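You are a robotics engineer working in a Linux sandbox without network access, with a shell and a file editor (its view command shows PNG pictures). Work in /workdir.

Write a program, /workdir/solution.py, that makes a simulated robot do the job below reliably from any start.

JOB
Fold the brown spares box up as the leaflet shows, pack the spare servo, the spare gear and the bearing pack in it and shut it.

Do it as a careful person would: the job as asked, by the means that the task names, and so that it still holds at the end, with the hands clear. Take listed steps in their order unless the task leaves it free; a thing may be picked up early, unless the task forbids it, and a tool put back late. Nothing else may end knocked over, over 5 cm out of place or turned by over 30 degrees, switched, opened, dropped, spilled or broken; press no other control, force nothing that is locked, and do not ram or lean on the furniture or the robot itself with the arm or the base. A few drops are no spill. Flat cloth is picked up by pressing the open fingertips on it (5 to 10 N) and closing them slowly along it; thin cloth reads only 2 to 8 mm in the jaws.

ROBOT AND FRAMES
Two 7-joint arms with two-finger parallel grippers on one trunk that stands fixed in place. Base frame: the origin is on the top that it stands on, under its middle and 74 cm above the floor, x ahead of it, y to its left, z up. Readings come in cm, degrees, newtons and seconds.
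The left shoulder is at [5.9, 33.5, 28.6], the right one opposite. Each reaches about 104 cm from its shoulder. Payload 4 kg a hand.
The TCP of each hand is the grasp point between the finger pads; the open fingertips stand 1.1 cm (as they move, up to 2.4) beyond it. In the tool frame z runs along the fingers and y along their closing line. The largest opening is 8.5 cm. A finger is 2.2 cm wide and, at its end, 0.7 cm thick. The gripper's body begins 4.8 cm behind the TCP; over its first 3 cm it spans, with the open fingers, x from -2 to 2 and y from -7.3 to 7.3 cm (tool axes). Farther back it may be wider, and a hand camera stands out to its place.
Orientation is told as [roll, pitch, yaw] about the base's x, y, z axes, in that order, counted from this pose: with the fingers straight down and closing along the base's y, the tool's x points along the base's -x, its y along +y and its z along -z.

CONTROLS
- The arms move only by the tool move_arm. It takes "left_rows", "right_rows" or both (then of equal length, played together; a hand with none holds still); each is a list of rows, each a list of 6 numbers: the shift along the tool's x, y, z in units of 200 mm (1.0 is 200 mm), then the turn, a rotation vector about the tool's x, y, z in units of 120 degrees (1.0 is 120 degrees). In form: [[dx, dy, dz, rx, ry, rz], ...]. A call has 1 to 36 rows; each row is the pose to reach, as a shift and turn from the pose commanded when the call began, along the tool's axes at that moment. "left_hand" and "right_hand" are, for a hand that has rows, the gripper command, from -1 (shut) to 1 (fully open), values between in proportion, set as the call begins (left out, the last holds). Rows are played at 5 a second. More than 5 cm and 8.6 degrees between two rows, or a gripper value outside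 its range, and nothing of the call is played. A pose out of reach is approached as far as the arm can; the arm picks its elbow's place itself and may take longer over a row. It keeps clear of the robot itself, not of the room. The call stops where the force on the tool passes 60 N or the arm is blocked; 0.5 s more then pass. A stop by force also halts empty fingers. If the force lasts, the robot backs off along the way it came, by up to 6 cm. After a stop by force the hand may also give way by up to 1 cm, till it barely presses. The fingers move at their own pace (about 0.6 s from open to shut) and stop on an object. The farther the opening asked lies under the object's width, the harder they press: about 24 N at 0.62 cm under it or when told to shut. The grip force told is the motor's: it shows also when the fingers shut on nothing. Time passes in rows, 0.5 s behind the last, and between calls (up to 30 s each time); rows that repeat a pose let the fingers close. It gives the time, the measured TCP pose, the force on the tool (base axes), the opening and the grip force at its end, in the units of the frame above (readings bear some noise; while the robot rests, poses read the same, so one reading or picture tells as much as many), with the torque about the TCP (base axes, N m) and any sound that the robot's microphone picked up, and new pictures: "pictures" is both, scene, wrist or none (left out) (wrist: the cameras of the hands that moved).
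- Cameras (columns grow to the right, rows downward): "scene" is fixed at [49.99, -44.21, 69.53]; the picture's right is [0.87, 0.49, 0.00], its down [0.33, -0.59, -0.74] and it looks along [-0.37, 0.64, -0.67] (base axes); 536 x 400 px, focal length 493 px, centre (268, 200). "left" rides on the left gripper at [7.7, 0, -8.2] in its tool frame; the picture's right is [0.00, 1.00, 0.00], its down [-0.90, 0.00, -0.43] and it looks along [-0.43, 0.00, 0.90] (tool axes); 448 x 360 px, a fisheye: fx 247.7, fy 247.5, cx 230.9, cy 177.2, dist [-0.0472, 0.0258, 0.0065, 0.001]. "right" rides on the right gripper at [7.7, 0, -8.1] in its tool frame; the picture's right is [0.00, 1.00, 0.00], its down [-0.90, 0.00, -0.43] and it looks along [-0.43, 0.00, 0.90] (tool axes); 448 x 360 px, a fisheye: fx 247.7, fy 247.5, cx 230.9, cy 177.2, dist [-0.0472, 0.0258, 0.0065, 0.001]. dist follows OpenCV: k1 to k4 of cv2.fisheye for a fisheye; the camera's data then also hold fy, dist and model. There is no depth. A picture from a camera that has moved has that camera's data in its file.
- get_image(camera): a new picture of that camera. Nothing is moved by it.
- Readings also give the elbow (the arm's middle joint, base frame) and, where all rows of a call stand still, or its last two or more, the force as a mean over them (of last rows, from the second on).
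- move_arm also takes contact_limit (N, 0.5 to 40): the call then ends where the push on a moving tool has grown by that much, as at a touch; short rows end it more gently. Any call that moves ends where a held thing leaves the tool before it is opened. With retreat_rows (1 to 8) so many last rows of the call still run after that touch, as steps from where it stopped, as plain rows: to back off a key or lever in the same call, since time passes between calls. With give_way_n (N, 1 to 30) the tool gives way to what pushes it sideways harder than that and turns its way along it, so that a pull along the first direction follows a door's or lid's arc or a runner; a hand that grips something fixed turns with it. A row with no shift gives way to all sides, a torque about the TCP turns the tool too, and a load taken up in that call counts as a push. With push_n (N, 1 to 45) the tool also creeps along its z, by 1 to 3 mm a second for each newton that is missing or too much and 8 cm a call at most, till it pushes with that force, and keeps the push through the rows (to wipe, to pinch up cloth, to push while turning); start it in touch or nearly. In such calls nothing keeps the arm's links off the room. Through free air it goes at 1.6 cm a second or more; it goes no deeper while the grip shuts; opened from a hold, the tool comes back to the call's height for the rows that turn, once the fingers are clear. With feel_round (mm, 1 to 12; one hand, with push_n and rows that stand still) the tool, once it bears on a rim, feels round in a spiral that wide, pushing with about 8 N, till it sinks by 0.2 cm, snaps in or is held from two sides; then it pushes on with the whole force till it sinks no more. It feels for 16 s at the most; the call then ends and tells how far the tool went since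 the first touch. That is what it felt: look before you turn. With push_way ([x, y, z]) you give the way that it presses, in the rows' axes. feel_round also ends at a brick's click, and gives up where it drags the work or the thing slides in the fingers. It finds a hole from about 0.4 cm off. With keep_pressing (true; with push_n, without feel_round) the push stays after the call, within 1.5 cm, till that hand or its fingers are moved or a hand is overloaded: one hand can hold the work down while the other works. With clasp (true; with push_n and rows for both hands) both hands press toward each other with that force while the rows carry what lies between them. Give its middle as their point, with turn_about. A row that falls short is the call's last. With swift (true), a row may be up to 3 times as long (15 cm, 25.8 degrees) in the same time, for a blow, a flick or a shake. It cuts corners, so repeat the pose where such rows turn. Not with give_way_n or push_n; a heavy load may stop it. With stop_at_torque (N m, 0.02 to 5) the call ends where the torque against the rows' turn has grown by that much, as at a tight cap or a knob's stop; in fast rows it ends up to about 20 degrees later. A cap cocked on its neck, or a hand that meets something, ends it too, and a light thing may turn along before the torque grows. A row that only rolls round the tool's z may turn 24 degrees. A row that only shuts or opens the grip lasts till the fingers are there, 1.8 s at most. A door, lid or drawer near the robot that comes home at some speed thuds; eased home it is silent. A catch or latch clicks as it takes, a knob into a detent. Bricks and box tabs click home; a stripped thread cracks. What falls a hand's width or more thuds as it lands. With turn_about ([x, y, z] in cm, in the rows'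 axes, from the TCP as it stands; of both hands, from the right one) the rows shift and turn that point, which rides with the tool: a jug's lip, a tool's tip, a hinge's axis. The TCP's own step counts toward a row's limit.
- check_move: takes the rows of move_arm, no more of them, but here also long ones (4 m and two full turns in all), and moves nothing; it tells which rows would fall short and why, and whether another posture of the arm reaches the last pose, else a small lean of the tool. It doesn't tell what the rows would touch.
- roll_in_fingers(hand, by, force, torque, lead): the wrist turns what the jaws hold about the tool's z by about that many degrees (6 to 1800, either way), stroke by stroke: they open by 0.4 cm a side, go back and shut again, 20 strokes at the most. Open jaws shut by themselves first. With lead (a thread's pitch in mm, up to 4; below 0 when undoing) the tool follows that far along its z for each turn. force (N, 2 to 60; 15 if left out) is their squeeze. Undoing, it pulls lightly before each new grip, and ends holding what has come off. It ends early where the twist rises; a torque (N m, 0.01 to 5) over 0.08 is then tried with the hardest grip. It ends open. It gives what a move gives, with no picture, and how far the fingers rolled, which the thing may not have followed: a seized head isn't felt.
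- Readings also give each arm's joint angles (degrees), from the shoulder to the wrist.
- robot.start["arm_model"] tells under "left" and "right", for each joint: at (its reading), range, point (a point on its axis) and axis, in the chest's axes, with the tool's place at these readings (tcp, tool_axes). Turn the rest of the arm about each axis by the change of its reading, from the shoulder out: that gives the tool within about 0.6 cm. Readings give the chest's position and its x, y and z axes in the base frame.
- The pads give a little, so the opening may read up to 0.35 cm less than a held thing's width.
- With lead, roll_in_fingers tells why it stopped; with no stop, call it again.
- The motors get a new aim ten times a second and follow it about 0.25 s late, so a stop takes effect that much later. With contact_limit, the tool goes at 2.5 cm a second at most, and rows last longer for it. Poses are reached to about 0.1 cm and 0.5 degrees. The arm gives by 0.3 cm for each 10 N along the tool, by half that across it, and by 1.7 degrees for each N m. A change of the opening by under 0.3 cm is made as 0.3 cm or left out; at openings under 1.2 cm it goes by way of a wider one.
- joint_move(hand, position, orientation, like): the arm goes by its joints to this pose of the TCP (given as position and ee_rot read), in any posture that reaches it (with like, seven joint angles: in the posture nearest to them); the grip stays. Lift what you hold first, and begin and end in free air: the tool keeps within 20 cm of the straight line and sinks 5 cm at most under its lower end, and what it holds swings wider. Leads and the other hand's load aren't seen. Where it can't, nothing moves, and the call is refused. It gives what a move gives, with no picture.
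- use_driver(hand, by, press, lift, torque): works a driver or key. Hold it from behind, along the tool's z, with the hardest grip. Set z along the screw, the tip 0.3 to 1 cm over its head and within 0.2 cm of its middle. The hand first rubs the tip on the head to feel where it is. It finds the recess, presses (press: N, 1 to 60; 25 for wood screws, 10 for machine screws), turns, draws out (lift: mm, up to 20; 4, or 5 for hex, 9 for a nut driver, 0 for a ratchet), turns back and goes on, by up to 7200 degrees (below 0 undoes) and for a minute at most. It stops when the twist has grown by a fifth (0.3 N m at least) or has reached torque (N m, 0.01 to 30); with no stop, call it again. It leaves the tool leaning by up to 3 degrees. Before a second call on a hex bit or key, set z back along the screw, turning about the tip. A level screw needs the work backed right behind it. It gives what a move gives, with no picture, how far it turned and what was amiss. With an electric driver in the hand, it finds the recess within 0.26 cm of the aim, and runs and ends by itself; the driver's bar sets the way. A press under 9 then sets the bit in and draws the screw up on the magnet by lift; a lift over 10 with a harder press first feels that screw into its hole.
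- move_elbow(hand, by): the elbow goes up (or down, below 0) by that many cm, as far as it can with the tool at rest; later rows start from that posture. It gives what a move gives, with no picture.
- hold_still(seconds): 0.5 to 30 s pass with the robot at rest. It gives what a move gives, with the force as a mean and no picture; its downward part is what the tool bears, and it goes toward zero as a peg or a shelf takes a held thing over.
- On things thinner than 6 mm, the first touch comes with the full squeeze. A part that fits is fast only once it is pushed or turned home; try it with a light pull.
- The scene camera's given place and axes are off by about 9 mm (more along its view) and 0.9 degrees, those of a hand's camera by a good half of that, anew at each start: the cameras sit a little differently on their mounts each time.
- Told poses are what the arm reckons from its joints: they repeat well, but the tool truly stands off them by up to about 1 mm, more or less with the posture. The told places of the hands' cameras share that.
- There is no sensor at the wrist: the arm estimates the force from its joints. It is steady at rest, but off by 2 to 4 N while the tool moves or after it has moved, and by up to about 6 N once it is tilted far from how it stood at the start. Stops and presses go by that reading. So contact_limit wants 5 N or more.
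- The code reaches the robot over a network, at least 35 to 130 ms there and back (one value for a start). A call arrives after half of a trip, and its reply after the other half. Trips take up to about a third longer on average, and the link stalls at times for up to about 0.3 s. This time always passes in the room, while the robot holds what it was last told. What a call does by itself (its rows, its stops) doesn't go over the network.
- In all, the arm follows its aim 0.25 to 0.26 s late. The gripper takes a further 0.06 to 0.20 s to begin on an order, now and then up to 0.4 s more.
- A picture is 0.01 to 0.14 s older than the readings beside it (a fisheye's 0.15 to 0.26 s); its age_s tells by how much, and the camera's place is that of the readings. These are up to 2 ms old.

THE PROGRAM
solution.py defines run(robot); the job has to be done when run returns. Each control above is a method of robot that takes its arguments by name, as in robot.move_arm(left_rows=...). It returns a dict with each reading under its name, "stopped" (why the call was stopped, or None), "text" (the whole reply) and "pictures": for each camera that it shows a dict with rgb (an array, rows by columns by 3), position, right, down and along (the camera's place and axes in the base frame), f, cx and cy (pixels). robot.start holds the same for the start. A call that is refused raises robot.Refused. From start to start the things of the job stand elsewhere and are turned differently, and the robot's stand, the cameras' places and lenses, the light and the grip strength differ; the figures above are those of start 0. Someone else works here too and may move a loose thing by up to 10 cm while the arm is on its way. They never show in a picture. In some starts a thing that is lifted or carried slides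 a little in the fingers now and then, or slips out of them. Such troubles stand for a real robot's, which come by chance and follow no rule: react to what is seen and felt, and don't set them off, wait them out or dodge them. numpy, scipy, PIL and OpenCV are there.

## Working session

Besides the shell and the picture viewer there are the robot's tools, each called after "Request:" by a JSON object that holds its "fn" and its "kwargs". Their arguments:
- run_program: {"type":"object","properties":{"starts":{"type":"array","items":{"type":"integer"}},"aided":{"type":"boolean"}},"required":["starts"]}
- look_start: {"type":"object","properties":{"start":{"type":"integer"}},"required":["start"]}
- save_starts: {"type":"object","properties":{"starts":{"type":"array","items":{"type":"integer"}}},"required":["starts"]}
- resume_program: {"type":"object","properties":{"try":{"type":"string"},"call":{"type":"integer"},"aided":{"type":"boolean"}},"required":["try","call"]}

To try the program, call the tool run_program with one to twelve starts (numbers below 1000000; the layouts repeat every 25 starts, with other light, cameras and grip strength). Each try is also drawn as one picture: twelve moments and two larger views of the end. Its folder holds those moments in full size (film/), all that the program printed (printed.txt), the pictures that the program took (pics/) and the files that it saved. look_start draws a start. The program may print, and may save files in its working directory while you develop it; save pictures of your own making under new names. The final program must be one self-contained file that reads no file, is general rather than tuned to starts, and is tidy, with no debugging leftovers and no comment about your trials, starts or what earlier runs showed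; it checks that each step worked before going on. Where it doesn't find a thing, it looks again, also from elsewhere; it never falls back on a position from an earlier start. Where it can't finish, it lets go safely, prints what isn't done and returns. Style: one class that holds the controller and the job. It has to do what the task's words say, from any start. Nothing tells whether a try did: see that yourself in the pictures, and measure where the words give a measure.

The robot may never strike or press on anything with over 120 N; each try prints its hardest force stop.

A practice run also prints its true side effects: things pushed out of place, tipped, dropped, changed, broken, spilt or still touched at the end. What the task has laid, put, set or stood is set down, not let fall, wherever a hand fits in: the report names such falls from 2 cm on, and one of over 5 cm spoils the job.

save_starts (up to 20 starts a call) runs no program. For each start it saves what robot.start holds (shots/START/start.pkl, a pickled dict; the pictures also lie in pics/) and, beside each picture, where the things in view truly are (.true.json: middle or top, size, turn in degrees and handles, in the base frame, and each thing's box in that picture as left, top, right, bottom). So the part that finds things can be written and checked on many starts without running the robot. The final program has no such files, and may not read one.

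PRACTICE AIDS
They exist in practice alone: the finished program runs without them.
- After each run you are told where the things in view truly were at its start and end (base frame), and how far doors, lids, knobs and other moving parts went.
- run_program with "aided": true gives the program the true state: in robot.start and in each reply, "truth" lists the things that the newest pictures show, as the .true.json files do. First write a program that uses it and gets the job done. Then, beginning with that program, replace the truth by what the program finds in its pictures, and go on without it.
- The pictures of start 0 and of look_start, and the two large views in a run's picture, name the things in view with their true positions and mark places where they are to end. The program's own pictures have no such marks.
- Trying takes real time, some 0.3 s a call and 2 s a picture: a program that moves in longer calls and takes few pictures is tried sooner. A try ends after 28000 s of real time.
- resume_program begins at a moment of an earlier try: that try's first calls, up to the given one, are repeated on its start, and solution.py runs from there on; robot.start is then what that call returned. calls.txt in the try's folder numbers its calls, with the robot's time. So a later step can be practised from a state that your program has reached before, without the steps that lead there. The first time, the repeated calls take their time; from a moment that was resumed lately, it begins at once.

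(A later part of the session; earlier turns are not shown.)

```bash
cd /workdir && cat src/a_geom.py src/g_end.py
```

```text
"""Fold the spares box, pack the servo, the gear and the bearing pack in it, and shut it.

Lengths are in cm, angles in degrees, forces in newtons.  The box frame has its origin under the
middle of the box's floor, x toward the right side wall, y toward the lid and z up.
"""
from types import SimpleNamespace

import cv2
import numpy as np
from scipy.ndimage import map_coordinates
from scipy.optimize import least_squares
from scipy.spatial.distance import cdist
from scipy.spatial.transform import Rotation

HANDS = ("left", "right")
CAMERAS = (*HANDS, "scene")
OTHER = {"left": "right", "right": "left"}
X, Y, Z = np.eye(3)

# ------------------------------------------------------------------------------------ the robot
TOOL_DOWN = np.diag([-1.0, 1.0, -1.0])
SHOULDER = {"left": np.array([6.0, 33.0, 28.58]), "right": np.array([6.0, -33.0, 28.58])}
UPPER_ARM, FOREARM, WRIST = 42.08, 31.43, 30.95
# The arm is planned with its elbow upright, which leaves six joints.
JOINT_LOW = np.array([-150.0, -40.0, 8.0, -130.0, 10.0, -165.0])
JOINT_HIGH = np.array([150.0, 120.0, 143.0, 130.0, 114.0, 165.0])
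JOINT_LEVER = np.array([0.8, 0.9, 0.7, 0.4, 0.5, 0.25])    # about how far a degree of each moves the hand
JOINT_SIGN = {"left": np.array([-1, 1, 1, 1, 1, 1]), "right": np.array([1, 1, 1, -1, 1, -1])}
STRAIGHT_WRIST = 40.0                       # a wrist bent less than this makes the elbow drift aside
TIP = 2.38                                  # shut fingertips, beyond the TCP
LENS = 7.7                                  # how far the hand camera stands out along the tool's x
# The fixed parts of the robot, as capsules: one end, the other end, radius.
POSTS = [((6, 33, 0), (6, 33, 29), 5.2), ((6, -33, 0), (6, -33, 29), 5.2), ((0, 0, 0), (0, 0, 3), 5.3),
         ((-7, 0, 9.5), (5.5, 0, 9.5), 3.0), ((0, 0, 10), (-13, 0, 80), 2.0)]
FINGER_BALLS = 4                            # how many of an arm's balls are its fingers
HAND_MARGIN = (5.0, 2.5)                    # what the two arms should keep apart, and must

# How far a camera may sit off its told place and axes.
MOUNT_ERROR = {"scene": [0.7, 0.7, 1.2, 0.7, 0.7, 0.7], "left": [0.35] * 6, "right": [0.35] * 6}
EASEL_SLOPE = 0.57                          # how far the leaflet leans back for each cm of height
TABLE_COLOUR = np.array([83.0, 128.0, 117.0])
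# The level of the table top, in cells of 1 cm.
GROUND = np.stack(np.meshgrid(np.arange(-70.0, 110.0), np.arange(-110.0, 110.0), [0.0], indexing="ij"), -1)[:, :, 0]

# ------------------------------------------------------------------------------------ the items
# patch: length, width and heights of the coloured part; grips: azimuth of the jaws -> width between
# them; slot: its place on the box's floor.
ITEMS = {"spare servo": SimpleNamespace(patch=(3.6, 2.2, [2.0]), grips={90: 3.7}, slot=(-4.7, -1.5)),
         "spare gear": SimpleNamespace(patch=(5.0, 5.0, [0.0, 1.2]), grips=dict.fromkeys(range(0, 180, 30), 5.0),
                                       slot=(0.0, 3.2)),
         "bearing pack": SimpleNamespace(patch=(5.6, 4.0, [0.0, 2.1]), grips={90: 4.0, 0: 5.6}, slot=(4.7, -1.5))}
SERVO_OUTLINE = [(2.0, -1.85), (2.7, 0.8), (2.7, 1.05), (2.0, 1.85)]      # its right half, with the mounting tab
ITEM_RADIUS, ITEM_HEIGHT = 3.4, 2.0
JAW_ROOM = 2.5                              # how much wider than an item the jaws come down on it

# -------------------------------------------------------------------------------------- the box
CARD = 0.3
BRACE = np.array([0.0, 0.31, -0.951])       # the way to press on the front wall's top


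def _mirrored(outline):
    return outline + [(-x, y) for x, y in outline[::-1]]


def _panels():
    """The flat blank: name -> (parent, a point of the crease, outward direction, outline)."""
    panels = {
        "floor": (None, None, None, _mirrored([(9.65, -7.65), (9.65, 7.65)])),
        "front wall": ("floor", (0, -7.65), -Y, _mirrored([(9.8, -12.46), (9.8, -7.65)])),
        "wall top": ("front wall", (0, -12.46), -Y, _mirrored([(9.8, -13.09), (9.8, -12.46)])),
        "inner wall": ("wall top", (0, -13.09), -Y, _mirrored([(9.1, -17.7), (9.45, -13.09)])),
        "back wall": ("floor", (0, 7.65), Y, _mirrored([(9.8, 7.65), (9.8, 12.47)])),
        "lid": ("back wall", (0, 12.47), Y, _mirrored([(9.35, 12.47), (9.35, 26.79)])),
        "lid flap": ("lid", (0, 26.79), Y, _mirrored([(8.8, 26.79), (7.65, 30.7)])),
    }
    for side, s in (("right", 1), ("left", -1)):
        for name, parent, crease, outward, outline in (
                ("side", "floor", (9.65, 0), s * X, [(9.65, -7.33), (14.45, -7.33), (14.45, 7.33), (9.65, 7.33)]),
                ("front ear", side + " side", (12, -7.33), -Y,
                 [(10, -13.3), (13.3, -13.3), (14.3, -11.4), (14.3, -7.33), (10, -7.33)]),
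                ("back ear", side + " side", (12, 7.33), Y,
                 [(10, 7.33), (14.3, 7.33), (14.3, 10.8), (13.4, 12.85), (10, 12.85)]),
                ("lid wing", "lid", (9.2, 20), s * X,
                 [(9.2, 13.0), (10.8, 13.4), (12.1, 14.4), (12.95, 15.7), (13.25, 17.3), (13.25, 24.5), (9.2, 26.0)])):
            panels[f"{side} {name}"] = (parent, (s * crease[0], crease[1]), outward,
                                        [(s * x, y) for x, y in outline[::s]])
    return panels


PANELS = _panels()

# The steps of the folding, each named after its crease; those of one stage go in any order.
STAGES = [["right side", "left side"], ["right front ear", "left front ear", "right back ear", "left back ear"],
          ["inner wall"], ["front wall"], ["wall top"], ["right lid wing", "left lid wing", "lid flap"],
          ["back wall"], ["lid"]]
# The angles to which the card springs back after each step.
OUTCOME = {**{name: {name: 85.0} for name in STAGES[0]}, **{name: {name: 93.0} for name in STAGES[1]},
           "inner wall": {"inner wall": 68.0}, "front wall": {"front wall": 50.0, "inner wall": 35.0},
           "wall top": dict.fromkeys(["front wall", "wall top", "inner wall", *STAGES[0], *STAGES[1][:2]], 90.0),
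           "right lid wing": {"right lid wing": 93.0}, "left lid wing": {"left lid wing": 93.0},
           "lid flap": {"lid flap": 46.0}, "back wall": {"back wall": 39.0, "lid": 0.0},
           "lid": dict.fromkeys(["back wall", "lid", "lid flap", *STAGES[1][2:]], 90.0)}
# Those of an inner wall that has been rolled over, but whose tabs have not caught.
UNLATCHED = {"front wall": 52.0, "wall top": 39.0, "inner wall": 72.0}
# A step has worked if these creases stay at these angles or more.
ENOUGH = {**{name: {name: 74.0} for name in STAGES[0]}, **{name: {name: 82.0} for name in STAGES[1]},
          "inner wall": {"inner wall": 52.0}, "front wall": {"front wall": 35.0, "inner wall": 10.0},
          "wall top": {"front wall": 78.0, "right side": 70.0, "left side": 70.0},
          "right lid wing": {"right lid wing": 80.0}, "left lid wing": {"left lid wing": 80.0},
          "lid flap": {"lid flap": 28.0}, "back wall": {"back wall": 24.0, "lid": -10.0},
          "lid": {"back wall": 80.0, "lid": 82.0}}
# Where along the blank these steps need the table under it.
SUPPORT = {"inner wall": -15.0, "right lid wing": 25.0, "left lid wing": 25.0, "lid flap": 25.0, "back wall": 22.0}
FAIR_COST = 8.0                             # a step that costs less is worth doing without moving the box
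EDGE_GAP = 1.3                              # how far from a panel's edge the fingers come down
# Panels that are lifted by their edge: where on the crease, their width, and how far they are overbent.
CREASES = {"right side": ((9.65, 0.0), 4.8, 141.0), "left side": ((-9.65, 0.0), 4.8, 141.0),
           "inner wall": ((0.0, -13.09), 4.61, 130.0), "lid flap": ((0.0, 26.79), 3.91, 100.0),
           "right lid wing": ((9.2, 21.0), 4.05, 159.0), "left lid wing": ((-9.2, 21.0), 4.05, 159.0)}


# ------------------------------------------------------------------------------------- geometry
def unit(v):
    v = np.asarray(v, float)
    return v / np.maximum(np.linalg.norm(v, axis=-1, keepdims=True), 1e-12)


def wrap(angle):
    return (angle + 180.0) % 360.0 - 180.0


def heading(azimuth):
    a = np.radians(azimuth)
    return np.stack([np.cos(a), np.sin(a), np.zeros_like(a)], -1)


def azimuth_of(v):
    return np.degrees(np.arctan2(v[..., 1], v[..., 0]))


def dot(a, b):
    return np.einsum("...i,...i", a, b)


def spin(axis, angle):
    """Rotation matrices about unit axes; both arguments broadcast."""
    vector = np.asarray(axis, float) * np.radians(np.asarray(angle, float))[..., None]
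    return Rotation.from_rotvec(vector.reshape(-1, 3)).as_matrix().reshape(vector.shape[:-1] + (3, 3))


def tool_turn(camera, tilt=0.0, lean=0.0):
    """Fingers down, the camera toward one azimuth, the wrist leaning by tilt toward another."""
    return spin(heading(np.asarray(lean) + 90.0), tilt) @ spin(Z, np.asarray(camera) + 180.0) @ TOOL_DOWN


def to_world(pose, points):
    """A thing's own points in the base frame; its pose is (x, y, yaw).  Both arguments broadcast."""
    (x0, y0, yaw), (x, y, z) = (np.moveaxis(np.asarray(v, float), -1, 0) for v in (pose, points))
    cos, sin = np.cos(np.radians(yaw)), np.sin(np.radians(yaw))
    return np.stack(np.broadcast_arrays(x0 + cos * x - sin * y, y0 + sin * x + cos * y, z), -1)


def to_local(pose, points):
    return (np.asarray(points, float) - [pose[0], pose[1], 0.0]) @ spin(Z, pose[2])


def fold(angles):
    """Each panel's (rotation, shift) from the flat blank into the box frame."""
    placed = {}
    for name, (parent, crease, outward, _) in PANELS.items():
        if parent is None:
            placed[name] = (np.eye(3), np.zeros(3))
            continue
        rot, shift = placed[parent]
        a = np.radians(angles.get(name, 0.0))
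        turn = (np.eye(3) + np.sin(a) * (np.outer(Z, outward) - np.outer(outward, Z))
                + (np.cos(a) - 1) * (np.outer(Z, Z) + np.outer(outward, outward)))
        pivot = np.array([*crease, CARD / 2])
        placed[name] = (rot @ turn, rot @ (pivot - turn @ pivot) + shift)
    return placed


def on_panel(angles, name, x, y, z=CARD / 2):
    """Where a point of the flat blank lies in the box frame."""
    rot, shift = fold(angles)[name]
    return rot @ [x, y, z] + shift


def card_distance(points, angles):
    """Distance from box-frame points to the nearest panel that stands off the table."""
    best = np.full(points.shape[:-1], 99.0)
    for name, (rot, shift) in fold(angles).items():
        outline = np.array(PANELS[name][3])
        if (outline @ rot[2, :2] + shift[2]).max() > 1.0:
            low, high = np.append(outline.min(0), 0.0), np.append(outline.max(0), CARD)
            flat = (points - shift) @ rot
            best = np.minimum(best, np.linalg.norm(flat - np.clip(flat, low, high), axis=-1))
    return best


def segment_distance(points, a, b):
    a, b = np.asarray(a, float), np.asarray(b, float)
    t = np.clip((points - a) @ (b - a) / ((b - a) @ (b - a)), 0.0, 1.0)
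    return np.linalg.norm(points - a - t[..., None] * (b - a), axis=-1)


def arm_joints(hand, position, turn):
    """Inverse kinematics; broadcasts over poses."""
    d = position - WRIST * turn[..., 2] - SHOULDER[hand]
    span = np.sqrt(dot(d, d))
    lift = np.arccos(np.clip((UPPER_ARM ** 2 + span ** 2 - FOREARM ** 2) / (2 * UPPER_ARM * span), -1, 1))
    bend = np.arccos(np.clip((span ** 2 - UPPER_ARM ** 2 - FOREARM ** 2) / (2 * UPPER_ARM * FOREARM), -1, 1))
    swing, pitch = np.arctan2(d[..., 1], d[..., 0]), np.arccos(d[..., 2] / span) - lift
    out = heading(np.degrees(swing))
    side = out[..., [1, 0, 2]] * [-1, 1, 0]
    sin, cos = np.sin(pitch + bend)[..., None], np.cos(pitch + bend)[..., None]
    forearm, under = sin * out + cos * Z, cos * out - sin * Z
    x, y, z = np.moveaxis(turn, -1, 0)
    return np.degrees(np.stack([swing, pitch, bend, np.arctan2(dot(side, z), dot(under, z)),
                                np.arccos(np.clip(dot(forearm, z), -1, 1)),
                                np.arctan2(-dot(forearm, y), dot(forearm, x))], -1))


def elbow_place(hand, joints):
    pitch = np.radians(joints[..., 1:2])
    return SHOULDER[hand] + UPPER_ARM * (heading(joints[..., 0]) * np.sin(pitch) + Z * np.cos(pitch))


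def arm_pose(hand, joints):
    """Forward kinematics; broadcasts over joint sets."""
    forearm = spin(Z, joints[..., 0]) @ spin(Y, joints[..., 1] + joints[..., 2])
    turn = forearm @ spin(Z, joints[..., 3]) @ spin(Y, joints[..., 4]) @ spin(Z, joints[..., 5] + 180.0)
    return elbow_place(hand, joints) + FOREARM * forearm[..., 2] + WRIST * turn[..., 2], turn


def joint_room(joints):
    return np.minimum(joints - JOINT_LOW, JOINT_HIGH - joints).min(-1)


def joint_line(a, b):
    """Joint sets from a to b, close enough together to check the way by."""
    return np.linspace(a, b, int(np.abs(b - a) @ JOINT_LEVER / 1.5) + 2)


def tip_length(opening):
    """How far the fingertips stand beyond the TCP."""
    return float(np.interp(opening, [0, 2.1, 4.2, 6.4, 8.5], [TIP, 2.40, 2.21, 1.79, 1.07]))


def hand_balls(position, turn, opening=0.0):
    """The hand as balls, fingers first: centres and radii."""
    half, tip, part = opening / 2, tip_length(opening), opening / 8.5
    pairs = [(half + 0.3, tip - 1.1, 1.1), (half + 0.3, tip - 2.9, 1.15), (half + 1.4, tip - 4.9, 1.5),
             (3.2 + 3.2 * part, -4.0 - 1.6 * part, 1.5), (5.0 + 1.4 * part, -5.9 - 2.2 * part, 1.6),
             (1.0 + 1.6 * part, -5.2, 1.9), (2.0, -7.6, 2.7)]
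    balls = [(0, s * y, z, r) for y, z, r in pairs for s in (1, -1)]
    balls += [(-4, 0, -10, 2.6), (8.3, 0, -9.8, 2.2), (5.3, 0, -11.5, 1.3),
              (6.3, 2.8, -15.2, 2.3), (6.3, -2.8, -15.2, 2.3), (6.3, 0, -15.2, 2.3),
              (0, 0, -12, 4.1), (0, 0, -15.5, 4.1), (0, 0, -19, 4.1), (0, 0, -23, 4.3), (0, 0, -27, 4.7),
              (0, 0, -WRIST, 5.5)]
    balls = np.array(balls, float)
    return position[..., None, :] + balls[:, :3] @ np.swapaxes(turn, -1, -2), balls[:, 3]


def arm_balls(hand, position, turn, opening=0.0, elbow=None):
    """The hand, the forearm and the upper arm as balls."""
    centres, radii = hand_balls(position, turn, opening)
    if elbow is None:
        elbow = elbow_place(hand, arm_joints(hand, position, turn))
    wrist, elbow = centres[..., -1:, :], elbow[..., None, :]
    fore = wrist + np.linspace(0.2, 1, 5)[:, None] * (elbow - wrist)
    upper = elbow + np.linspace(0.16, 0.64, 4)[:, None] * (SHOULDER[hand] - elbow)
    return np.concatenate([centres, fore, upper], -2), np.concatenate([radii, [4.8] * 4, [6.0], [5.2] * 4])


def post_balls():
    balls = [(np.array(a) + t * (np.array(b) - a), radius) for a, b, radius in POSTS
             for t in np.linspace(0, 1, int(np.linalg.norm(np.array(b) - a) / radius) + 2)]
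    return np.array([centre for centre, _ in balls]), np.array([radius for _, radius in balls])


def ball_gap(a, b):
    """The least gap between two sets of balls; leading axes broadcast."""
    square = dot(a[0], a[0])[..., :, None] + dot(b[0], b[0])[..., None, :] - 2 * a[0] @ np.swapaxes(b[0], -1, -2)
    return (np.sqrt(np.abs(square)) - a[1][:, None] - b[1]).min((-1, -2))


def arms_gap(a, b):
    """The gap between the two arms' balls; the controller keeps the thick links farther off than the hands."""
    return ball_gap(*((centres, radii + 1.0 * (radii > 4.5)) for centres, radii in (a, b)))


def leaflet_distance(pose, points):
    """Distance to the leaflet, an easel that faces along its -y."""
    x, y, z = np.moveaxis(to_local(pose, points), -1, 0)
    before = (EASEL_SLOPE * z - y - 9.65) / np.hypot(1.0, EASEL_SLOPE)
    outside = np.stack([np.abs(x) - 21.0, np.maximum(np.maximum(y - 9.65, z - 26.5), before)], -1)
    return np.linalg.norm(np.maximum(outside, 0.0), axis=-1) + np.minimum(outside.max(-1), 0.0)


def room_distances(leaflet, walls):
    """How far each cell over GROUND is from the leaflet, the walls and the robot's posts.

    The lowest level leaves the posts out, since flat card can lie under them.
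    """
    levels = []
    for z in range(80):
        points = GROUND + z * Z
        gaps = [leaflet_distance(leaflet, points), *((points - point) @ inward for point, inward in walls)]
        gaps += [segment_distance(points, a, b) - radius for a, b, radius in POSTS if z]
        levels.append(np.min(gaps, 0).astype(np.float32))
    return np.stack(levels, -1)


def shortfall(value, wanted, least):
    """A cost that grows as a margin falls under what is wanted, and is infinite under the least."""
    return np.where(value < least, np.inf, 6.0 * np.clip((wanted - value) / (wanted - least), 0.0, 1.0) ** 2)

    def withdraw(self):
        """Set down what is carried, let go of the card, and lift the hands off."""
        for hand in HANDS:
            self.resync(hand)
            if self.loads[hand]:
                self.touch(hand, (1.5 - self.position[hand][2]) * Z, limit=8.0, step=0.5)
            if self.loads[hand] or 0.12 < self.opening(hand) < 0.8:
                self.grip(hand, min(self.opening(hand) + 1.5, 8.5))
        for hand in sorted(HANDS, key=lambda hand: -self.position[hand][2]):
            self.shift(hand, max(18.0 - self.position[hand][2], 0.0) * Z, contact_limit=15.0)

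    def run(self):
        try:
            self.do_job()
        except Exception as trouble:            # whatever stops the job, the hands must let go safely
            unfolded = [f"fold the {name}" for stage in remaining(STAGES, self.done) for name in stage]
            unpacked = [f"pack the {name}" for name in ITEMS if name not in self.packed]
            print(f"Stopped: {trouble}.  Not done: {', '.join(unfolded + unpacked) or 'clear the hands'}.")
            self.withdraw()
        else:
            print("The box is folded, packed and shut.")


def run(robot):
    BoxPacker(robot).run()
```

Request:
{"fn": "run_program", "kwargs": {"starts": [731001,52302,918205,4406,66110,280014,555516,12318,870020,39023,601139,77741], "aided": true}}

```text
start 731001: the program ran to its end; ended at 1474 s after 863 calls; force stops 0; side effects: none; picture: runs/116_start731001/film.png
truly, at the start (base frame, cm): brown spares box middle [15.4, -15.1, 0.2], turned 167.0 degrees; spare servo middle [4.7, 15.0, 1.0], turned 163.0 degrees; brown spares box inside top [15.4, -15.2, 0.3], turned 167.0 degrees; spare gear middle [18.8, 12.7, 1.0], turned 46.0 degrees; bearing pack middle [18.5, -58.9, 1.1], turned -152.0 degrees; box leaflet middle [46.6, -17.8, 13.3], turned -85.0 degrees; brown spares box left front ear middle [29.4, -7.7, 0.2], turned to -0.0 degrees (shut 90.0, open 0.0); brown spares box left lid wing middle [21.8, -36.9, 0.2], turned to 0.0 degrees (shut 90.0, open 0.0); brown spares box left side middle [27.2, -17.7, 0.2], turned to 0.0 degrees (shut 90.0, open 0.0)
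truly, at the end (base frame, cm): brown spares box inside top [34.9, 26.8, 0.3], turned 122.0 degrees; box leaflet middle [46.6, -17.8, 13.3], turned -85.0 degrees
truly, parts that move: brown spares box left front ear turns from 90 (shut) to 0 (open) degrees: -0 at the start, -10 to 155.9 on the way, 89.6 at the end; brown spares box left lid wing turns from 90 (shut) to 0 (open) degrees: 0 at the start, 0 to 158.3 on the way, 93.8 at the end; brown spares box left side turns from 90 (shut) to 0 (open) degrees: 0 at the start, 0 to 139.3 on the way, 89.7 at the end; brown spares box right front ear turns from 90 (shut) to 0 (open) degrees: -0 at the start, -8.7 to 159.1 on the way, 89.6 at the end; brown spares box inner wall turns from 90 (shut) to 0 (open) degrees: 0 at the start, -3.2 to 124.4 on the way, 93.4 at the end; brown spares box wall top turns from 90 (shut) to 0 (open) degrees: -0 at the start, -0 to 90.5 on the way, 87.1 at the end; brown spares box front wall turns from 90 (shut) to 0 (open) degrees: -0 at the start, -0.3 to 91.8 on the way, 89.5 at the end; brown spares box right side turns from 90 (shut) to 0 (open) degrees: 0 at the start, 0 to 138.7 on the way, 89.7 at the end
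FINISHED

start 52302: the program ran to its end; ended at 1362 s after 760 calls; force stops 0; side effects: none; picture: runs/116_start52302/film.png
truly, at the start (base frame, cm): brown spares box middle [16.3, 16.1, 0.2], turned 176.0 degrees; spare servo middle [15.5, 42.8, 1.0], turned -163.0 degrees; brown spares box inside top [16.2, 15.9, 0.3], turned 176.0 degrees; spare gear middle [7.9, 56.5, 1.0], turned -140.0 degrees; bearing pack middle [16.5, -24.0, 1.1], turned -45.0 degrees; box leaflet middle [43.7, 15.3, 13.3], turned -103.0 degrees; brown spares box left back ear middle [27.6, 5.3, 0.2], turned to 0.0 degrees (shut 90.0, open 0.0); brown spares box left lid wing middle [26.0, -4.5, 0.2], turned to 0.0 degrees (shut 90.0, open 0.0); brown spares box left side middle [28.3, 15.3, 0.2], turned to 0.0 degrees (shut 90.0, open 0.0); brown spares box back wall middle [15.6, 6.0, 0.2], turned to -0.0 degrees (shut 90.0, open 0.0); brown spares box lid middle [15.0, -3.5, 0.2], turned to 0.0 degrees (shut 90.0, open 0.0); brown spares box left front ear middle [28.9, 25.5, 0.2], turned to -0.0 degrees (shut 90.0, open 0.0); brown spares box lid flap middle [14.4, -12.6, 0.2], turned to 0.0 degrees (shut 90.0, open 0.0); brown spares box front wall middle [16.9, 26.1, 0.2], turned to -0.0 degrees (shut 90.0, open 0.0); brown spares box right lid wing middle [4.0, -3.1, 0.2], turned to 0.0 degrees (shut 90.0, open 0.0); brown spares box wall top middle [17.1, 28.8, 0.2], turned to -0.0 degrees (shut 90.0, open 0.0)
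truly, at the end (base frame, cm): box leaflet middle [43.7, 15.3, 13.3], turned -103.0 degrees
truly, parts that move: brown spares box left back ear turns from 90 (shut) to 0 (open) degrees: 0 at the start, -12.2 to 154.4 on the way, 89.4 at the end; brown spares box left lid wing turns from 90 (shut) to 0 (open) degrees: 0 at the start, 0 to 158.9 on the way, 94.4 at the end; brown spares box left side turns from 90 (shut) to 0 (open) degrees: 0 at the start, 0 to 140.4 on the way, 89.6 at the end; brown spares box back wall turns from 90 (shut) to 0 (open) degrees: -0 at the start, -0.2 to 90.5 on the way, 87.5 at the end; brown spares box lid turns from 90 (shut) to 0 (open) degrees: 0 at the start, -0.3 to 94.7 on the way, 94.7 at the end; brown spares box left front ear turns from 90 (shut) to 0 (open) degrees: -0 at the start, -12.2 to 155.9 on the way, 89.6 at the end; brown spares box lid flap turns from 90 (shut) to 0 (open) degrees: 0 at the start, 0 to 100.7 on the way, 84.5 at the end; brown spares box front wall turns from 90 (shut) to 0 (open) degrees: -0 at the start, -0.6 to 91 on the way, 89.4 at the end
FINISHED

start 918205: the program ran to its end; ended at 1318 s after 767 calls; force stops 0; side effects: none; picture: runs/116_start918205/film.png
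truly, at the start (base frame, cm): brown spares box middle [20.2, -8.5, 0.2], turned 166.0 degrees; spare servo middle [33.0, 15.0, 1.0], turned -37.0 degrees; brown spares box inside top [20.1, -8.6, 0.3], turned 166.0 degrees; spare gear middle [11.2, 24.6, 1.0], turned 98.0 degrees; bearing pack middle [23.4, -55.9, 1.1], turned 122.0 degrees; brown spares box left front ear middle [34.3, -1.4, 0.2], turned to -0.0 degrees (shut 90.0, open 0.0); box leaflet middle [50.0, -18.7, 13.3], turned -93.0 degrees; brown spares box left side middle [31.9, -11.4, 0.2], turned to 0.0 degrees (shut 90.0, open 0.0); brown spares box wall top middle [23.2, 4.0, 0.2], turned to -0.0 degrees (shut 90.0, open 0.0); brown spares box inner wall middle [23.9, 6.6, 0.2], turned to 0.0 degrees (shut 90.0, open 0.0); brown spares box front wall middle [22.6, 1.3, 0.2], turned to -0.0 degrees (shut 90.0, open 0.0); brown spares box left back ear middle [29.4, -21.1, 0.2], turned to 0.0 degrees (shut 90.0, open 0.0); brown spares box left lid wing middle [26.1, -30.5, 0.2], turned to 0.0 degrees (shut 90.0, open 0.0); brown spares box right front ear middle [10.9, 4.4, 0.2], turned to -0.0 degrees (shut 90.0, open 0.0); brown spares box back wall middle [17.7, -18.3, 0.2], turned to -0.0 degrees (shut 90.0, open 0.0); brown spares box right side middle [8.4, -5.6, 0.2], turned to 0.0 degrees (shut 90.0, open 0.0)
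truly, at the end (base frame, cm): brown spares box middle [35.0, 27.9, 0.2], turned -179.0 degrees; brown spares box inside top [35.0, 27.7, 0.3], turned -179.0 degrees; box leaflet middle [50.0, -18.7, 13.3], turned -93.0 degrees
truly, parts that move: brown spares box left front ear turns from 90 (shut) to 0 (open) degrees: -0 at the start, -9.7 to 158 on the way, 89.6 at the end; brown spares box left side turns from 90 (shut) to 0 (open) degrees: 0 at the start, 0 to 139.2 on the way, 89.6 at the end; brown spares box wall top turns from 90 (shut) to 0 (open) degrees: -0 at the start, -0 to 90.6 on the way, 87.2 at the end; brown spares box inner wall turns from 90 (shut) to 0 (open) degrees: 0 at the start, 0 to 125.4 on the way, 92.2 at the end; brown spares box front wall turns from 90 (shut) to 0 (open) degrees: -0 at the start, -0.1 to 92.4 on the way, 89.4 at the end; brown spares box left back ear turns from 90 (shut) to 0 (open) degrees: 0 at the start, -9.7 to 155.9 on the way, 89.5 at the end; brown spares box left lid wing turns from 90 (shut) to 0 (open) degrees: 0 at the start, 0 to 156.8 on the way, 93.1 at the end; brown spares box right front ear turns from 90 (shut) to 0 (open) degrees: -0 at the start, -6.4 to 154.8 on the way, 89.6 at the end
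FINISHED

start 4406: the program ran to its end; ended at 1520 s after 880 calls; force stops 0; side effects: none; picture: runs/116_start4406/film.png
truly, at the start (base frame, cm): brown spares box middle [8.8, -17.6, 0.2], turned 168.0 degrees; spare servo middle [24.5, 16.8, 1.0], turned 75.0 degrees; brown spares box inside top [8.8, -17.8, 0.3], turned 168.0 degrees; spare gear middle [7.3, 9.0, 1.0], turned -72.0 degrees; bearing pack middle [21.6, -44.3, 1.1], turned -123.0 degrees; box leaflet middle [43.7, -11.5, 13.3], turned -75.0 degrees; brown spares box left front ear middle [22.8, -10.2, 0.2], turned to -0.0 degrees (shut 90.0, open 0.0); brown spares box left side middle [20.6, -20.2, 0.2], turned to 0.0 degrees (shut 90.0, open 0.0); brown spares box inner wall middle [12.1, -2.5, 0.2], turned to 0.0 degrees (shut 90.0, open 0.0); brown spares box wall top middle [11.6, -5.1, 0.2], turned to -0.0 degrees (shut 90.0, open 0.0); brown spares box front wall middle [11.0, -7.8, 0.2], turned to -0.0 degrees (shut 90.0, open 0.0); brown spares box left back ear middle [18.5, -30.0, 0.2], turned to 0.0 degrees (shut 90.0, open 0.0); brown spares box left lid wing middle [15.4, -39.5, 0.2], turned to 0.0 degrees (shut 90.0, open 0.0)
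truly, at the end (base frame, cm): brown spares box inside top [24.2, 25.0, 0.3], turned -42.0 degrees; box leaflet middle [43.7, -11.5, 13.3], turned -75.0 degrees
truly, parts that move: brown spares box left front ear turns from 90 (shut) to 0 (open) degrees: -0 at the start, -13.3 to 167.5 on the way, 89.6 at the end; brown spares box left side turns from 90 (shut) to 0 (open) degrees: 0 at the start, 0 to 140.9 on the way, 89.6 at the end; brown spares box inner wall turns from 90 (shut) to 0 (open) degrees: 0 at the start, 0 to 128.9 on the way, 95.1 at the end; brown spares box wall top turns from 90 (shut) to 0 (open) degrees: -0 at the start, -2 to 89.8 on the way, 85.2 at the end; brown spares box front wall turns from 90 (shut) to 0 (open) degrees: -0 at the start, -0 to 91.9 on the way, 89.5 at the end; brown spares box left back ear turns from 90 (shut) to 0 (open) degrees: 0 at the start, -13.3 to 156.5 on the way, 89.4 at the end; brown spares box left lid wing turns from 90 (shut) to 0 (open) degrees: 0 at the start, 0 to 157.6 on the way, 93.6 at the end; brown spares box right front ear turns from 90 (shut) to 0 (open) degrees: -0 at the start, -13.1 to 156.8 on the way, 89.6 at the end
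FINISHED

start 66110: the program ran to its end; ended at 1436 s after 810 calls; force stops 0; side effects: none; picture: runs/116_start66110/film.png
truly, at the start (base frame, cm): brown spares box middle [5.9, -13.8, 0.2], turned -178.0 degrees; spare servo middle [0.0, 17.6, 1.0], turned 65.0 degrees; brown spares box inside top [5.9, -14.0, 0.3], turned -178.0 degrees; spare gear middle [9.7, 23.5, 1.0], turned 166.0 degrees; bearing pack middle [20.2, -61.3, 1.1], turned -19.0 degrees; box leaflet middle [39.0, -23.3, 13.3], turned -107.0 degrees; brown spares box left front ear middle [17.6, -3.2, 0.2], turned to -0.0 degrees (shut 90.0, open 0.0); brown spares box left side middle [18.0, -13.5, 0.2], turned to 0.0 degrees (shut 90.0, open 0.0); brown spares box left back ear middle [18.2, -23.5, 0.2], turned to 0.0 degrees (shut 90.0, open 0.0); brown spares box front wall middle [5.6, -3.8, 0.2], turned to -0.0 degrees (shut 90.0, open 0.0); brown spares box wall top middle [5.5, -1.0, 0.2], turned to -0.0 degrees (shut 90.0, open 0.0); brown spares box inner wall middle [5.4, 1.7, 0.2], turned to 0.0 degrees (shut 90.0, open 0.0); brown spares box left lid wing middle [17.5, -33.4, 0.2], turned to 0.0 degrees (shut 90.0, open 0.0); brown spares box back wall middle [6.2, -23.9, 0.2], turned to -0.0 degrees (shut 90.0, open 0.0)
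truly, at the end (base frame, cm): box leaflet middle [39.0, -23.3, 13.3], turned -107.0 degrees
truly, parts that move: brown spares box left front ear turns from 90 (shut) to 0 (open) degrees: -0 at the start, -9.4 to 159.1 on the way, 89.6 at the end; brown spares box left side turns from 90 (shut) to 0 (open) degrees: 0 at the start, 0 to 139 on the way, 89.8 at the end; brown spares box left back ear turns from 90 (shut) to 0 (open) degrees: 0 at the start, -9.3 to 157.4 on the way, 89.4 at the end; brown spares box front wall turns from 90 (shut) to 0 (open) degrees: -0 at the start, -0 to 91.5 on the way, 89.4 at the end; brown spares box wall top turns from 90 (shut) to 0 (open) degrees: -0 at the start, -0.3 to 90.9 on the way, 87.3 at the end; brown spares box inner wall turns from 90 (shut) to 0 (open) degrees: 0 at the start, 0 to 125.3 on the way, 92.1 at the end; brown spares box left lid wing turns from 90 (shut) to 0 (open) degrees: 0 at the start, 0 to 157.8 on the way, 93.7 at the end; brown spares box back wall turns from 90 (shut) to 0 (open) degrees: -0 at the start, -0.3 to 90.5 on the way, 87.5 at the end
FINISHED

start 280014: the program ran to its end; ended at 1220 s after 707 calls; force stops 0; side effects: none; picture: runs/116_start280014/film.png
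truly, at the start (base frame, cm): brown spares box middle [26.5, 35.7, 0.2], turned 123.0 degrees; spare servo middle [47.8, 50.7, 1.0], turned 21.0 degrees; brown spares box inside top [26.4, 35.6, 0.3], turned 123.0 degrees; spare gear middle [25.0, 57.5, 1.0], turned -45.0 degrees; bearing pack middle [3.2, -9.8, 1.1], turned 153.0 degrees; box leaflet middle [31.8, 1.8, 13.3], turned -149.0 degrees; brown spares box right front ear middle [28.7, 51.4, 0.2], turned to -0.0 degrees (shut 90.0, open 0.0); brown spares box inner wall middle [39.6, 44.1, 0.2], turned to 0.0 degrees (shut 90.0, open 0.0); brown spares box left back ear middle [24.6, 20.2, 0.2], turned to 0.0 degrees (shut 90.0, open 0.0); brown spares box left side middle [33.0, 25.6, 0.2], turned to 0.0 degrees (shut 90.0, open 0.0); brown spares box wall top middle [37.3, 42.6, 0.2], turned to -0.0 degrees (shut 90.0, open 0.0); brown spares box front wall middle [35.0, 41.1, 0.2], turned to -0.0 degrees (shut 90.0, open 0.0); brown spares box left lid wing middle [15.7, 15.7, 0.2], turned to 0.0 degrees (shut 90.0, open 0.0); brown spares box left front ear middle [41.7, 31.1, 0.2], turned to -0.0 degrees (shut 90.0, open 0.0); brown spares box right side middle [20.0, 45.9, 0.2], turned to 0.0 degrees (shut 90.0, open 0.0); brown spares box back wall middle [18.1, 30.3, 0.2], turned to -0.0 degrees (shut 90.0, open 0.0)
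truly, at the end (base frame, cm): brown spares box middle [26.9, 28.2, 0.2], turned -43.0 degrees; brown spares box inside top [27.0, 28.3, 0.3], turned -43.0 degrees; box leaflet middle [31.8, 1.8, 13.3], turned -149.0 degrees; brown spares box right side middle [34.0, 21.6, 2.6], turned to 89.6 degrees (shut 90.0, open 0.0); brown spares box wall top middle [22.0, 22.8, 5.0], turned to 85.5 degrees (shut 90.0, open 0.0); brown spares box right lid wing middle [33.9, 22.4, 2.8], turned to 93.4 degrees (shut 90.0, open 0.0)
truly, parts that move: brown spares box right front ear turns from 90 (shut) to 0 (open) degrees: -0 at the start, -10.6 to 154 on the way, 89.6 at the end; brown spares box inner wall turns from 90 (shut) to 0 (open) degrees: 0 at the start, 0 to 124.7 on the way, 94.6 at the end; brown spares box left back ear turns from 90 (shut) to 0 (open) degrees: 0 at the start, -11.8 to 156.2 on the way, 89.5 at the end; brown spares box left side turns from 90 (shut) to 0 (open) degrees: 0 at the start, 0 to 140.2 on the way, 89.6 at the end; brown spares box wall top turns from 90 (shut) to 0 (open) degrees: -0 at the start, -2.1 to 89.9 on the way, 85.5 at the end; brown spares box front wall turns from 90 (shut) to 0 (open) degrees: -0 at the start, -0.1 to 91.5 on the way, 89.5 at the end; brown spares box left lid wing turns from 90 (shut) to 0 (open) degrees: 0 at the start, 0 to 156.7 on the way, 92.8 at the end; brown spares box left front ear turns from 90 (shut) to 0 (open) degrees: -0 at the start, -11.9 to 159.1 on the way, 89.6 at the end
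FINISHED

start 555516: the program ran to its end; ended at 1210 s after 728 calls; force stops 0; side effects: none; picture: runs/116_start555516/film.png
truly, at the start (base frame, cm): brown spares box middle [27.2, 38.5, 0.2], turned 151.0 degrees; spare servo middle [31.5, 63.1, 1.0], turned 170.0 degrees; brown spares box inside top [27.1, 38.4, 0.3], turned 151.0 degrees; spare gear middle [46.9, 57.7, 1.0], turned -30.0 degrees; bearing pack middle [12.6, 7.8, 1.1], turned 143.0 degrees; box leaflet middle [31.6, -3.4, 13.3], turned -150.0 degrees; brown spares box inner wall middle [34.8, 52.1, 0.2], turned to 0.0 degrees (shut 90.0, open 0.0); brown spares box left lid wing middle [27.1, 15.7, 0.2], turned to 0.0 degrees (shut 90.0, open 0.0); brown spares box wall top middle [33.4, 49.7, 0.2], turned to -0.0 degrees (shut 90.0, open 0.0); brown spares box front wall middle [32.1, 47.3, 0.2], turned to -0.0 degrees (shut 90.0, open 0.0); brown spares box left front ear middle [42.7, 41.6, 0.2], turned to -0.0 degrees (shut 90.0, open 0.0); brown spares box left back ear middle [32.8, 23.9, 0.2], turned to 0.0 degrees (shut 90.0, open 0.0); brown spares box right front ear middle [21.7, 53.3, 0.2], turned to -0.0 degrees (shut 90.0, open 0.0); brown spares box lid flap middle [13.2, 13.4, 0.2], turned to 0.0 degrees (shut 90.0, open 0.0); brown spares box lid middle [17.6, 21.4, 0.2], turned to 0.0 degrees (shut 90.0, open 0.0); brown spares box left side middle [37.7, 32.6, 0.2], turned to 0.0 degrees (shut 90.0, open 0.0)
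truly, at the end (base frame, cm): brown spares box inside top [27.9, 24.7, 0.3], turned -44.0 degrees; box leaflet middle [31.6, -3.4, 13.3], turned -150.0 degrees; brown spares box right side middle [34.7, 17.8, 2.6], turned to 89.6 degrees (shut 90.0, open 0.0); brown spares box wall top middle [22.7, 19.3, 5.0], turned to 85.4 degrees (shut 90.0, open 0.0); brown spares box right lid wing middle [34.6, 18.6, 2.8], turned to 94.7 degrees (shut 90.0, open 0.0); brown spares box front wall middle [22.4, 19.1, 2.6], turned to 89.5 degrees (shut 90.0, open 0.0); brown spares box inner wall middle [22.9, 19.6, 2.6], turned to 94.5 degrees (shut 90.0, open 0.0); brown spares box lid flap middle [23.2, 19.9, 2.4], turned to 84.1 degrees (shut 90.0, open 0.0)
truly, parts that move: brown spares box inner wall turns from 90 (shut) to 0 (open) degrees: 0 at the start, 0 to 125.7 on the way, 94.5 at the end; brown spares box left lid wing turns from 90 (shut) to 0 (open) degrees: 0 at the start, 0 to 156.6 on the way, 93 at the end; brown spares box wall top turns from 90 (shut) to 0 (open) degrees: -0 at the start, -1.5 to 90 on the way, 85.4 at the end; brown spares box front wall turns from 90 (shut) to 0 (open) degrees: -0 at the start, -0.1 to 92.5 on the way, 89.5 at the end; brown spares box left front ear turns from 90 (shut) to 0 (open) degrees: -0 at the start, -6.1 to 154.4 on the way, 89.6 at the end; brown spares box left back ear turns from 90 (shut) to 0 (open) degrees: 0 at the start, -6.1 to 155.1 on the way, 89.5 at the end; brown spares box right front ear turns from 90 (shut) to 0 (open) degrees: -0 at the start, -9.6 to 158.4 on the way, 89.6 at the end; brown spares box lid flap turns from 90 (shut) to 0 (open) degrees: 0 at the start, 0 to 100.2 on the way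, 84.1 at the end
FINISHED

start 12318: the simulator could not run this start; take another

start 870020: the program ran to its end; ended at 1624 s after 915 calls; force stops 0; side effects: none; picture: runs/116_start870020/film.png
truly, at the start (base frame, cm): brown spares box middle [12.4, -14.9, 0.2], turned 177.0 degrees; spare servo middle [15.3, 21.7, 1.0], turned 127.0 degrees; brown spares box inside top [12.4, -15.1, 0.3], turned 177.0 degrees; spare gear middle [1.0, 9.4, 1.0], turned 35.0 degrees; bearing pack middle [16.9, -56.8, 1.1], turned 1.0 degrees; box leaflet middle [41.6, -22.0, 13.3], turned -103.0 degrees; brown spares box left front ear middle [25.1, -5.4, 0.2], turned to -0.0 degrees (shut 90.0, open 0.0); brown spares box left side middle [24.5, -15.6, 0.2], turned to 0.0 degrees (shut 90.0, open 0.0); brown spares box front wall middle [13.0, -4.9, 0.2], turned to -0.0 degrees (shut 90.0, open 0.0); brown spares box left back ear middle [23.9, -25.6, 0.2], turned to 0.0 degrees (shut 90.0, open 0.0); brown spares box wall top middle [13.2, -2.2, 0.2], turned to -0.0 degrees (shut 90.0, open 0.0); brown spares box inner wall middle [13.3, 0.5, 0.2], turned to 0.0 degrees (shut 90.0, open 0.0); brown spares box left lid wing middle [22.3, -35.5, 0.2], turned to 0.0 degrees (shut 90.0, open 0.0)
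truly, at the end (base frame, cm): brown spares box inside top [29.2, 19.1, 0.3], turned -32.0 degrees; box leaflet middle [41.6, -22.0, 13.3], turned -103.0 degrees
truly, parts that move: brown spares box left front ear turns from 90 (shut) to 0 (open) degrees: -0 at the start, -8.9 to 155.8 on the way, 89.6 at the end; brown spares box left side turns from 90 (shut) to 0 (open) degrees: 0 at the start, 0 to 138.8 on the way, 89.6 at the end; brown spares box front wall turns from 90 (shut) to 0 (open) degrees: -0 at the start, -0.1 to 90.9 on the way, 89.4 at the end; brown spares box left back ear turns from 90 (shut) to 0 (open) degrees: 0 at the start, -8.9 to 155.6 on the way, 89.5 at the end; brown spares box wall top turns from 90 (shut) to 0 (open) degrees: -0 at the start, -2 to 90 on the way, 87.3 at the end; brown spares box inner wall turns from 90 (shut) to 0 (open) degrees: 0 at the start, 0 to 124.6 on the way, 91.8 at the end; brown spares box left lid wing turns from 90 (shut) to 0 (open) degrees: 0 at the start, 0 to 157.5 on the way, 93.6 at the end; brown spares box right front ear turns from 90 (shut) to 0 (open) degrees: -0 at the start, -8.4 to 156.2 on the way, 89.6 at the end
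FINISHED

start 39023: the program ran to its end; ended at 1458 s after 864 calls; force stops 0; side effects: none; picture: runs/116_start39023/film.png
truly, at the start (base frame, cm): brown spares box middle [10.7, 16.8, 0.2], turned -165.0 degrees; spare servo middle [17.4, 42.6, 1.0], turned 40.0 degrees; brown spares box inside top [10.8, 16.7, 0.3], turned -165.0 degrees; spare gear middle [15.3, 54.2, 1.0], turned 120.0 degrees; bearing pack middle [25.0, -17.1, 1.1], turned 173.0 degrees; box leaflet middle [41.9, 5.5, 13.3], turned -88.0 degrees; brown spares box left lid wing middle [26.7, 0.6, 0.2], turned to 0.0 degrees (shut 90.0, open 0.0); brown spares box left back ear middle [25.0, 10.4, 0.2], turned to 0.0 degrees (shut 90.0, open 0.0); brown spares box left side middle [22.4, 20.0, 0.2], turned to 0.0 degrees (shut 90.0, open 0.0); brown spares box lid middle [15.9, -2.1, 0.2], turned to 0.0 degrees (shut 90.0, open 0.0); brown spares box back wall middle [13.4, 7.1, 0.2], turned to -0.0 degrees (shut 90.0, open 0.0); brown spares box lid flap middle [18.4, -10.9, 0.2], turned to 0.0 degrees (shut 90.0, open 0.0); brown spares box left front ear middle [19.6, 29.9, 0.2], turned to -0.0 degrees (shut 90.0, open 0.0)
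truly, at the end (base frame, cm): brown spares box inside top [27.5, -30.5, 0.3], turned -165.0 degrees; box leaflet middle [41.9, 5.5, 13.3], turned -88.0 degrees
truly, parts that move: brown spares box left lid wing turns from 90 (shut) to 0 (open) degrees: 0 at the start, 0 to 159.6 on the way, 94.5 at the end; brown spares box left back ear turns from 90 (shut) to 0 (open) degrees: 0 at the start, -13.5 to 157.7 on the way, 89.4 at the end; brown spares box left side turns from 90 (shut) to 0 (open) degrees: 0 at the start, 0 to 141 on the way, 89.6 at the end; brown spares box lid turns from 90 (shut) to 0 (open) degrees: 0 at the start, -0.5 to 94.7 on the way, 94.7 at the end; brown spares box back wall turns from 90 (shut) to 0 (open) degrees: -0 at the start, -0.2 to 90.6 on the way, 87.5 at the end; brown spares box lid flap turns from 90 (shut) to 0 (open) degrees: 0 at the start, 0 to 100 on the way, 83.9 at the end; brown spares box left front ear turns from 90 (shut) to 0 (open) degrees: -0 at the start, -13.5 to 157.5 on the way, 89.6 at the end; brown spares box right lid wing turns from 90 (shut) to 0 (open) degrees: 0 at the start, 0 to 156.1 on the way, 92.6 at the end
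FINISHED

start 601139: the program ran to its end; ended at 1232 s after 706 calls; force stops 0; side effects: none; picture: runs/116_start601139/film.png
truly, at the start (base frame, cm): brown spares box middle [26.5, 35.7, 0.2], turned 123.0 degrees; spare servo middle [47.8, 50.7, 1.0], turned 21.0 degrees; brown spares box inside top [26.4, 35.6, 0.3], turned 123.0 degrees; spare gear middle [25.0, 57.5, 1.0], turned -45.0 degrees; bearing pack middle [3.2, -9.8, 1.1], turned 153.0 degrees; box leaflet middle [31.8, 1.8, 13.3], turned -149.0 degrees; brown spares box right front ear middle [28.7, 51.4, 0.2], turned to -0.0 degrees (shut 90.0, open 0.0); brown spares box inner wall middle [39.6, 44.1, 0.2], turned to 0.0 degrees (shut 90.0, open 0.0); brown spares box wall top middle [37.3, 42.6, 0.2], turned to -0.0 degrees (shut 90.0, open 0.0); brown spares box left back ear middle [24.6, 20.2, 0.2], turned to 0.0 degrees (shut 90.0, open 0.0); brown spares box front wall middle [35.0, 41.1, 0.2], turned to -0.0 degrees (shut 90.0, open 0.0); brown spares box left side middle [33.0, 25.6, 0.2], turned to 0.0 degrees (shut 90.0, open 0.0); brown spares box left lid wing middle [15.7, 15.7, 0.2], turned to 0.0 degrees (shut 90.0, open 0.0); brown spares box left front ear middle [41.7, 31.1, 0.2], turned to -0.0 degrees (shut 90.0, open 0.0); brown spares box right side middle [20.0, 45.9, 0.2], turned to 0.0 degrees (shut 90.0, open 0.0); brown spares box back wall middle [18.1, 30.3, 0.2], turned to -0.0 degrees (shut 90.0, open 0.0)
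truly, at the end (base frame, cm): brown spares box inside top [27.0, 28.1, 0.3], turned -43.0 degrees; box leaflet middle [31.8, 1.8, 13.3], turned -149.0 degrees; brown spares box right side middle [34.0, 21.4, 2.6], turned to 89.7 degrees (shut 90.0, open 0.0); brown spares box wall top middle [21.9, 22.6, 5.0], turned to 85.1 degrees (shut 90.0, open 0.0); brown spares box right lid wing middle [33.9, 22.1, 2.8], turned to 94.0 degrees (shut 90.0, open 0.0)
truly, parts that move: brown spares box right front ear turns from 90 (shut) to 0 (open) degrees: -0 at the start, -8.9 to 151.9 on the way, 89.6 at the end; brown spares box inner wall turns from 90 (shut) to 0 (open) degrees: 0 at the start, 0 to 124.9 on the way, 95 at the end; brown spares box wall top turns from 90 (shut) to 0 (open) degrees: -0 at the start, -2.1 to 89.9 on the way, 85.1 at the end; brown spares box left back ear turns from 90 (shut) to 0 (open) degrees: 0 at the start, -14 to 153.2 on the way, 89.4 at the end; brown spares box front wall turns from 90 (shut) to 0 (open) degrees: -0 at the start, -0.1 to 91.5 on the way, 89.5 at the end; brown spares box left side turns from 90 (shut) to 0 (open) degrees: 0 at the start, 0 to 141.2 on the way, 89.6 at the end; brown spares box left lid wing turns from 90 (shut) to 0 (open) degrees: 0 at the start, 0 to 157.6 on the way, 92.6 at the end; brown spares box left front ear turns from 90 (shut) to 0 (open) degrees: -0 at the start, -14 to 158.7 on the way, 89.6 at the end
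FINISHED

start 77741: the program ran to its end; ended at 1297 s after 742 calls; force stops 0; side effects: none; picture: runs/116_start77741/film.png
truly, at the start (base frame, cm): brown spares box middle [27.2, 38.5, 0.2], turned 151.0 degrees; spare servo middle [31.5, 63.1, 1.0], turned 170.0 degrees; brown spares box inside top [27.1, 38.4, 0.3], turned 151.0 degrees; spare gear middle [46.9, 57.7, 1.0], turned -30.0 degrees; bearing pack middle [12.6, 7.8, 1.1], turned 143.0 degrees; box leaflet middle [31.6, -3.4, 13.3], turned -150.0 degrees; brown spares box left lid wing middle [27.1, 15.7, 0.2], turned to 0.0 degrees (shut 90.0, open 0.0); brown spares box left back ear middle [32.8, 23.9, 0.2], turned to 0.0 degrees (shut 90.0, open 0.0); brown spares box left front ear middle [42.7, 41.6, 0.2], turned to -0.0 degrees (shut 90.0, open 0.0); brown spares box front wall middle [32.1, 47.3, 0.2], turned to -0.0 degrees (shut 90.0, open 0.0); brown spares box wall top middle [33.5, 49.7, 0.2], turned to -0.0 degrees (shut 90.0, open 0.0); brown spares box inner wall middle [34.8, 52.0, 0.2], turned to 0.0 degrees (shut 90.0, open 0.0); brown spares box left side middle [37.7, 32.6, 0.2], turned to 0.0 degrees (shut 90.0, open 0.0); brown spares box lid flap middle [13.2, 13.4, 0.2], turned to 0.0 degrees (shut 90.0, open 0.0); brown spares box lid middle [17.6, 21.4, 0.2], turned to 0.0 degrees (shut 90.0, open 0.0); brown spares box right front ear middle [21.7, 53.3, 0.2], turned to -0.0 degrees (shut 90.0, open 0.0)
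truly, at the end (base frame, cm): brown spares box inside top [27.9, 24.6, 0.3], turned -44.0 degrees; box leaflet middle [31.6, -3.4, 13.3], turned -150.0 degrees; brown spares box right side middle [34.7, 17.7, 2.6], turned to 89.6 degrees (shut 90.0, open 0.0); brown spares box wall top middle [22.6, 19.2, 5.0], turned to 85.0 degrees (shut 90.0, open 0.0); brown spares box right lid wing middle [34.6, 18.4, 2.8], turned to 93.5 degrees (shut 90.0, open 0.0); brown spares box front wall middle [22.4, 19.0, 2.6], turned to 89.5 degrees (shut 90.0, open 0.0); brown spares box inner wall middle [22.8, 19.4, 2.7], turned to 95.0 degrees (shut 90.0, open 0.0); brown spares box lid flap middle [23.2, 19.8, 2.4], turned to 83.9 degrees (shut 90.0, open 0.0)
truly, parts that move: brown spares box left lid wing turns from 90 (shut) to 0 (open) degrees: 0 at the start, 0 to 157.9 on the way, 93.6 at the end; brown spares box left back ear turns from 90 (shut) to 0 (open) degrees: 0 at the start, -5.3 to 151.7 on the way, 89.4 at the end; brown spares box left front ear turns from 90 (shut) to 0 (open) degrees: -0 at the start, -5.3 to 158.5 on the way, 89.6 at the end; brown spares box front wall turns from 90 (shut) to 0 (open) degrees: -0 at the start, -0 to 91.4 on the way, 89.5 at the end; brown spares box wall top turns from 90 (shut) to 0 (open) degrees: -0 at the start, -1.9 to 89.7 on the way, 85 at the end; brown spares box inner wall turns from 90 (shut) to 0 (open) degrees: 0 at the start, 0 to 124.9 on the way, 95 at the end; brown spares box left side turns from 90 (shut) to 0 (open) degrees: 0 at the start, 0 to 137.6 on the way, 89.6 at the end; brown spares box lid flap turns from 90 (shut) to 0 (open) degrees: 0 at the start, 0 to 99.3 on the way, 83.9 at the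 end
FINISHED
```

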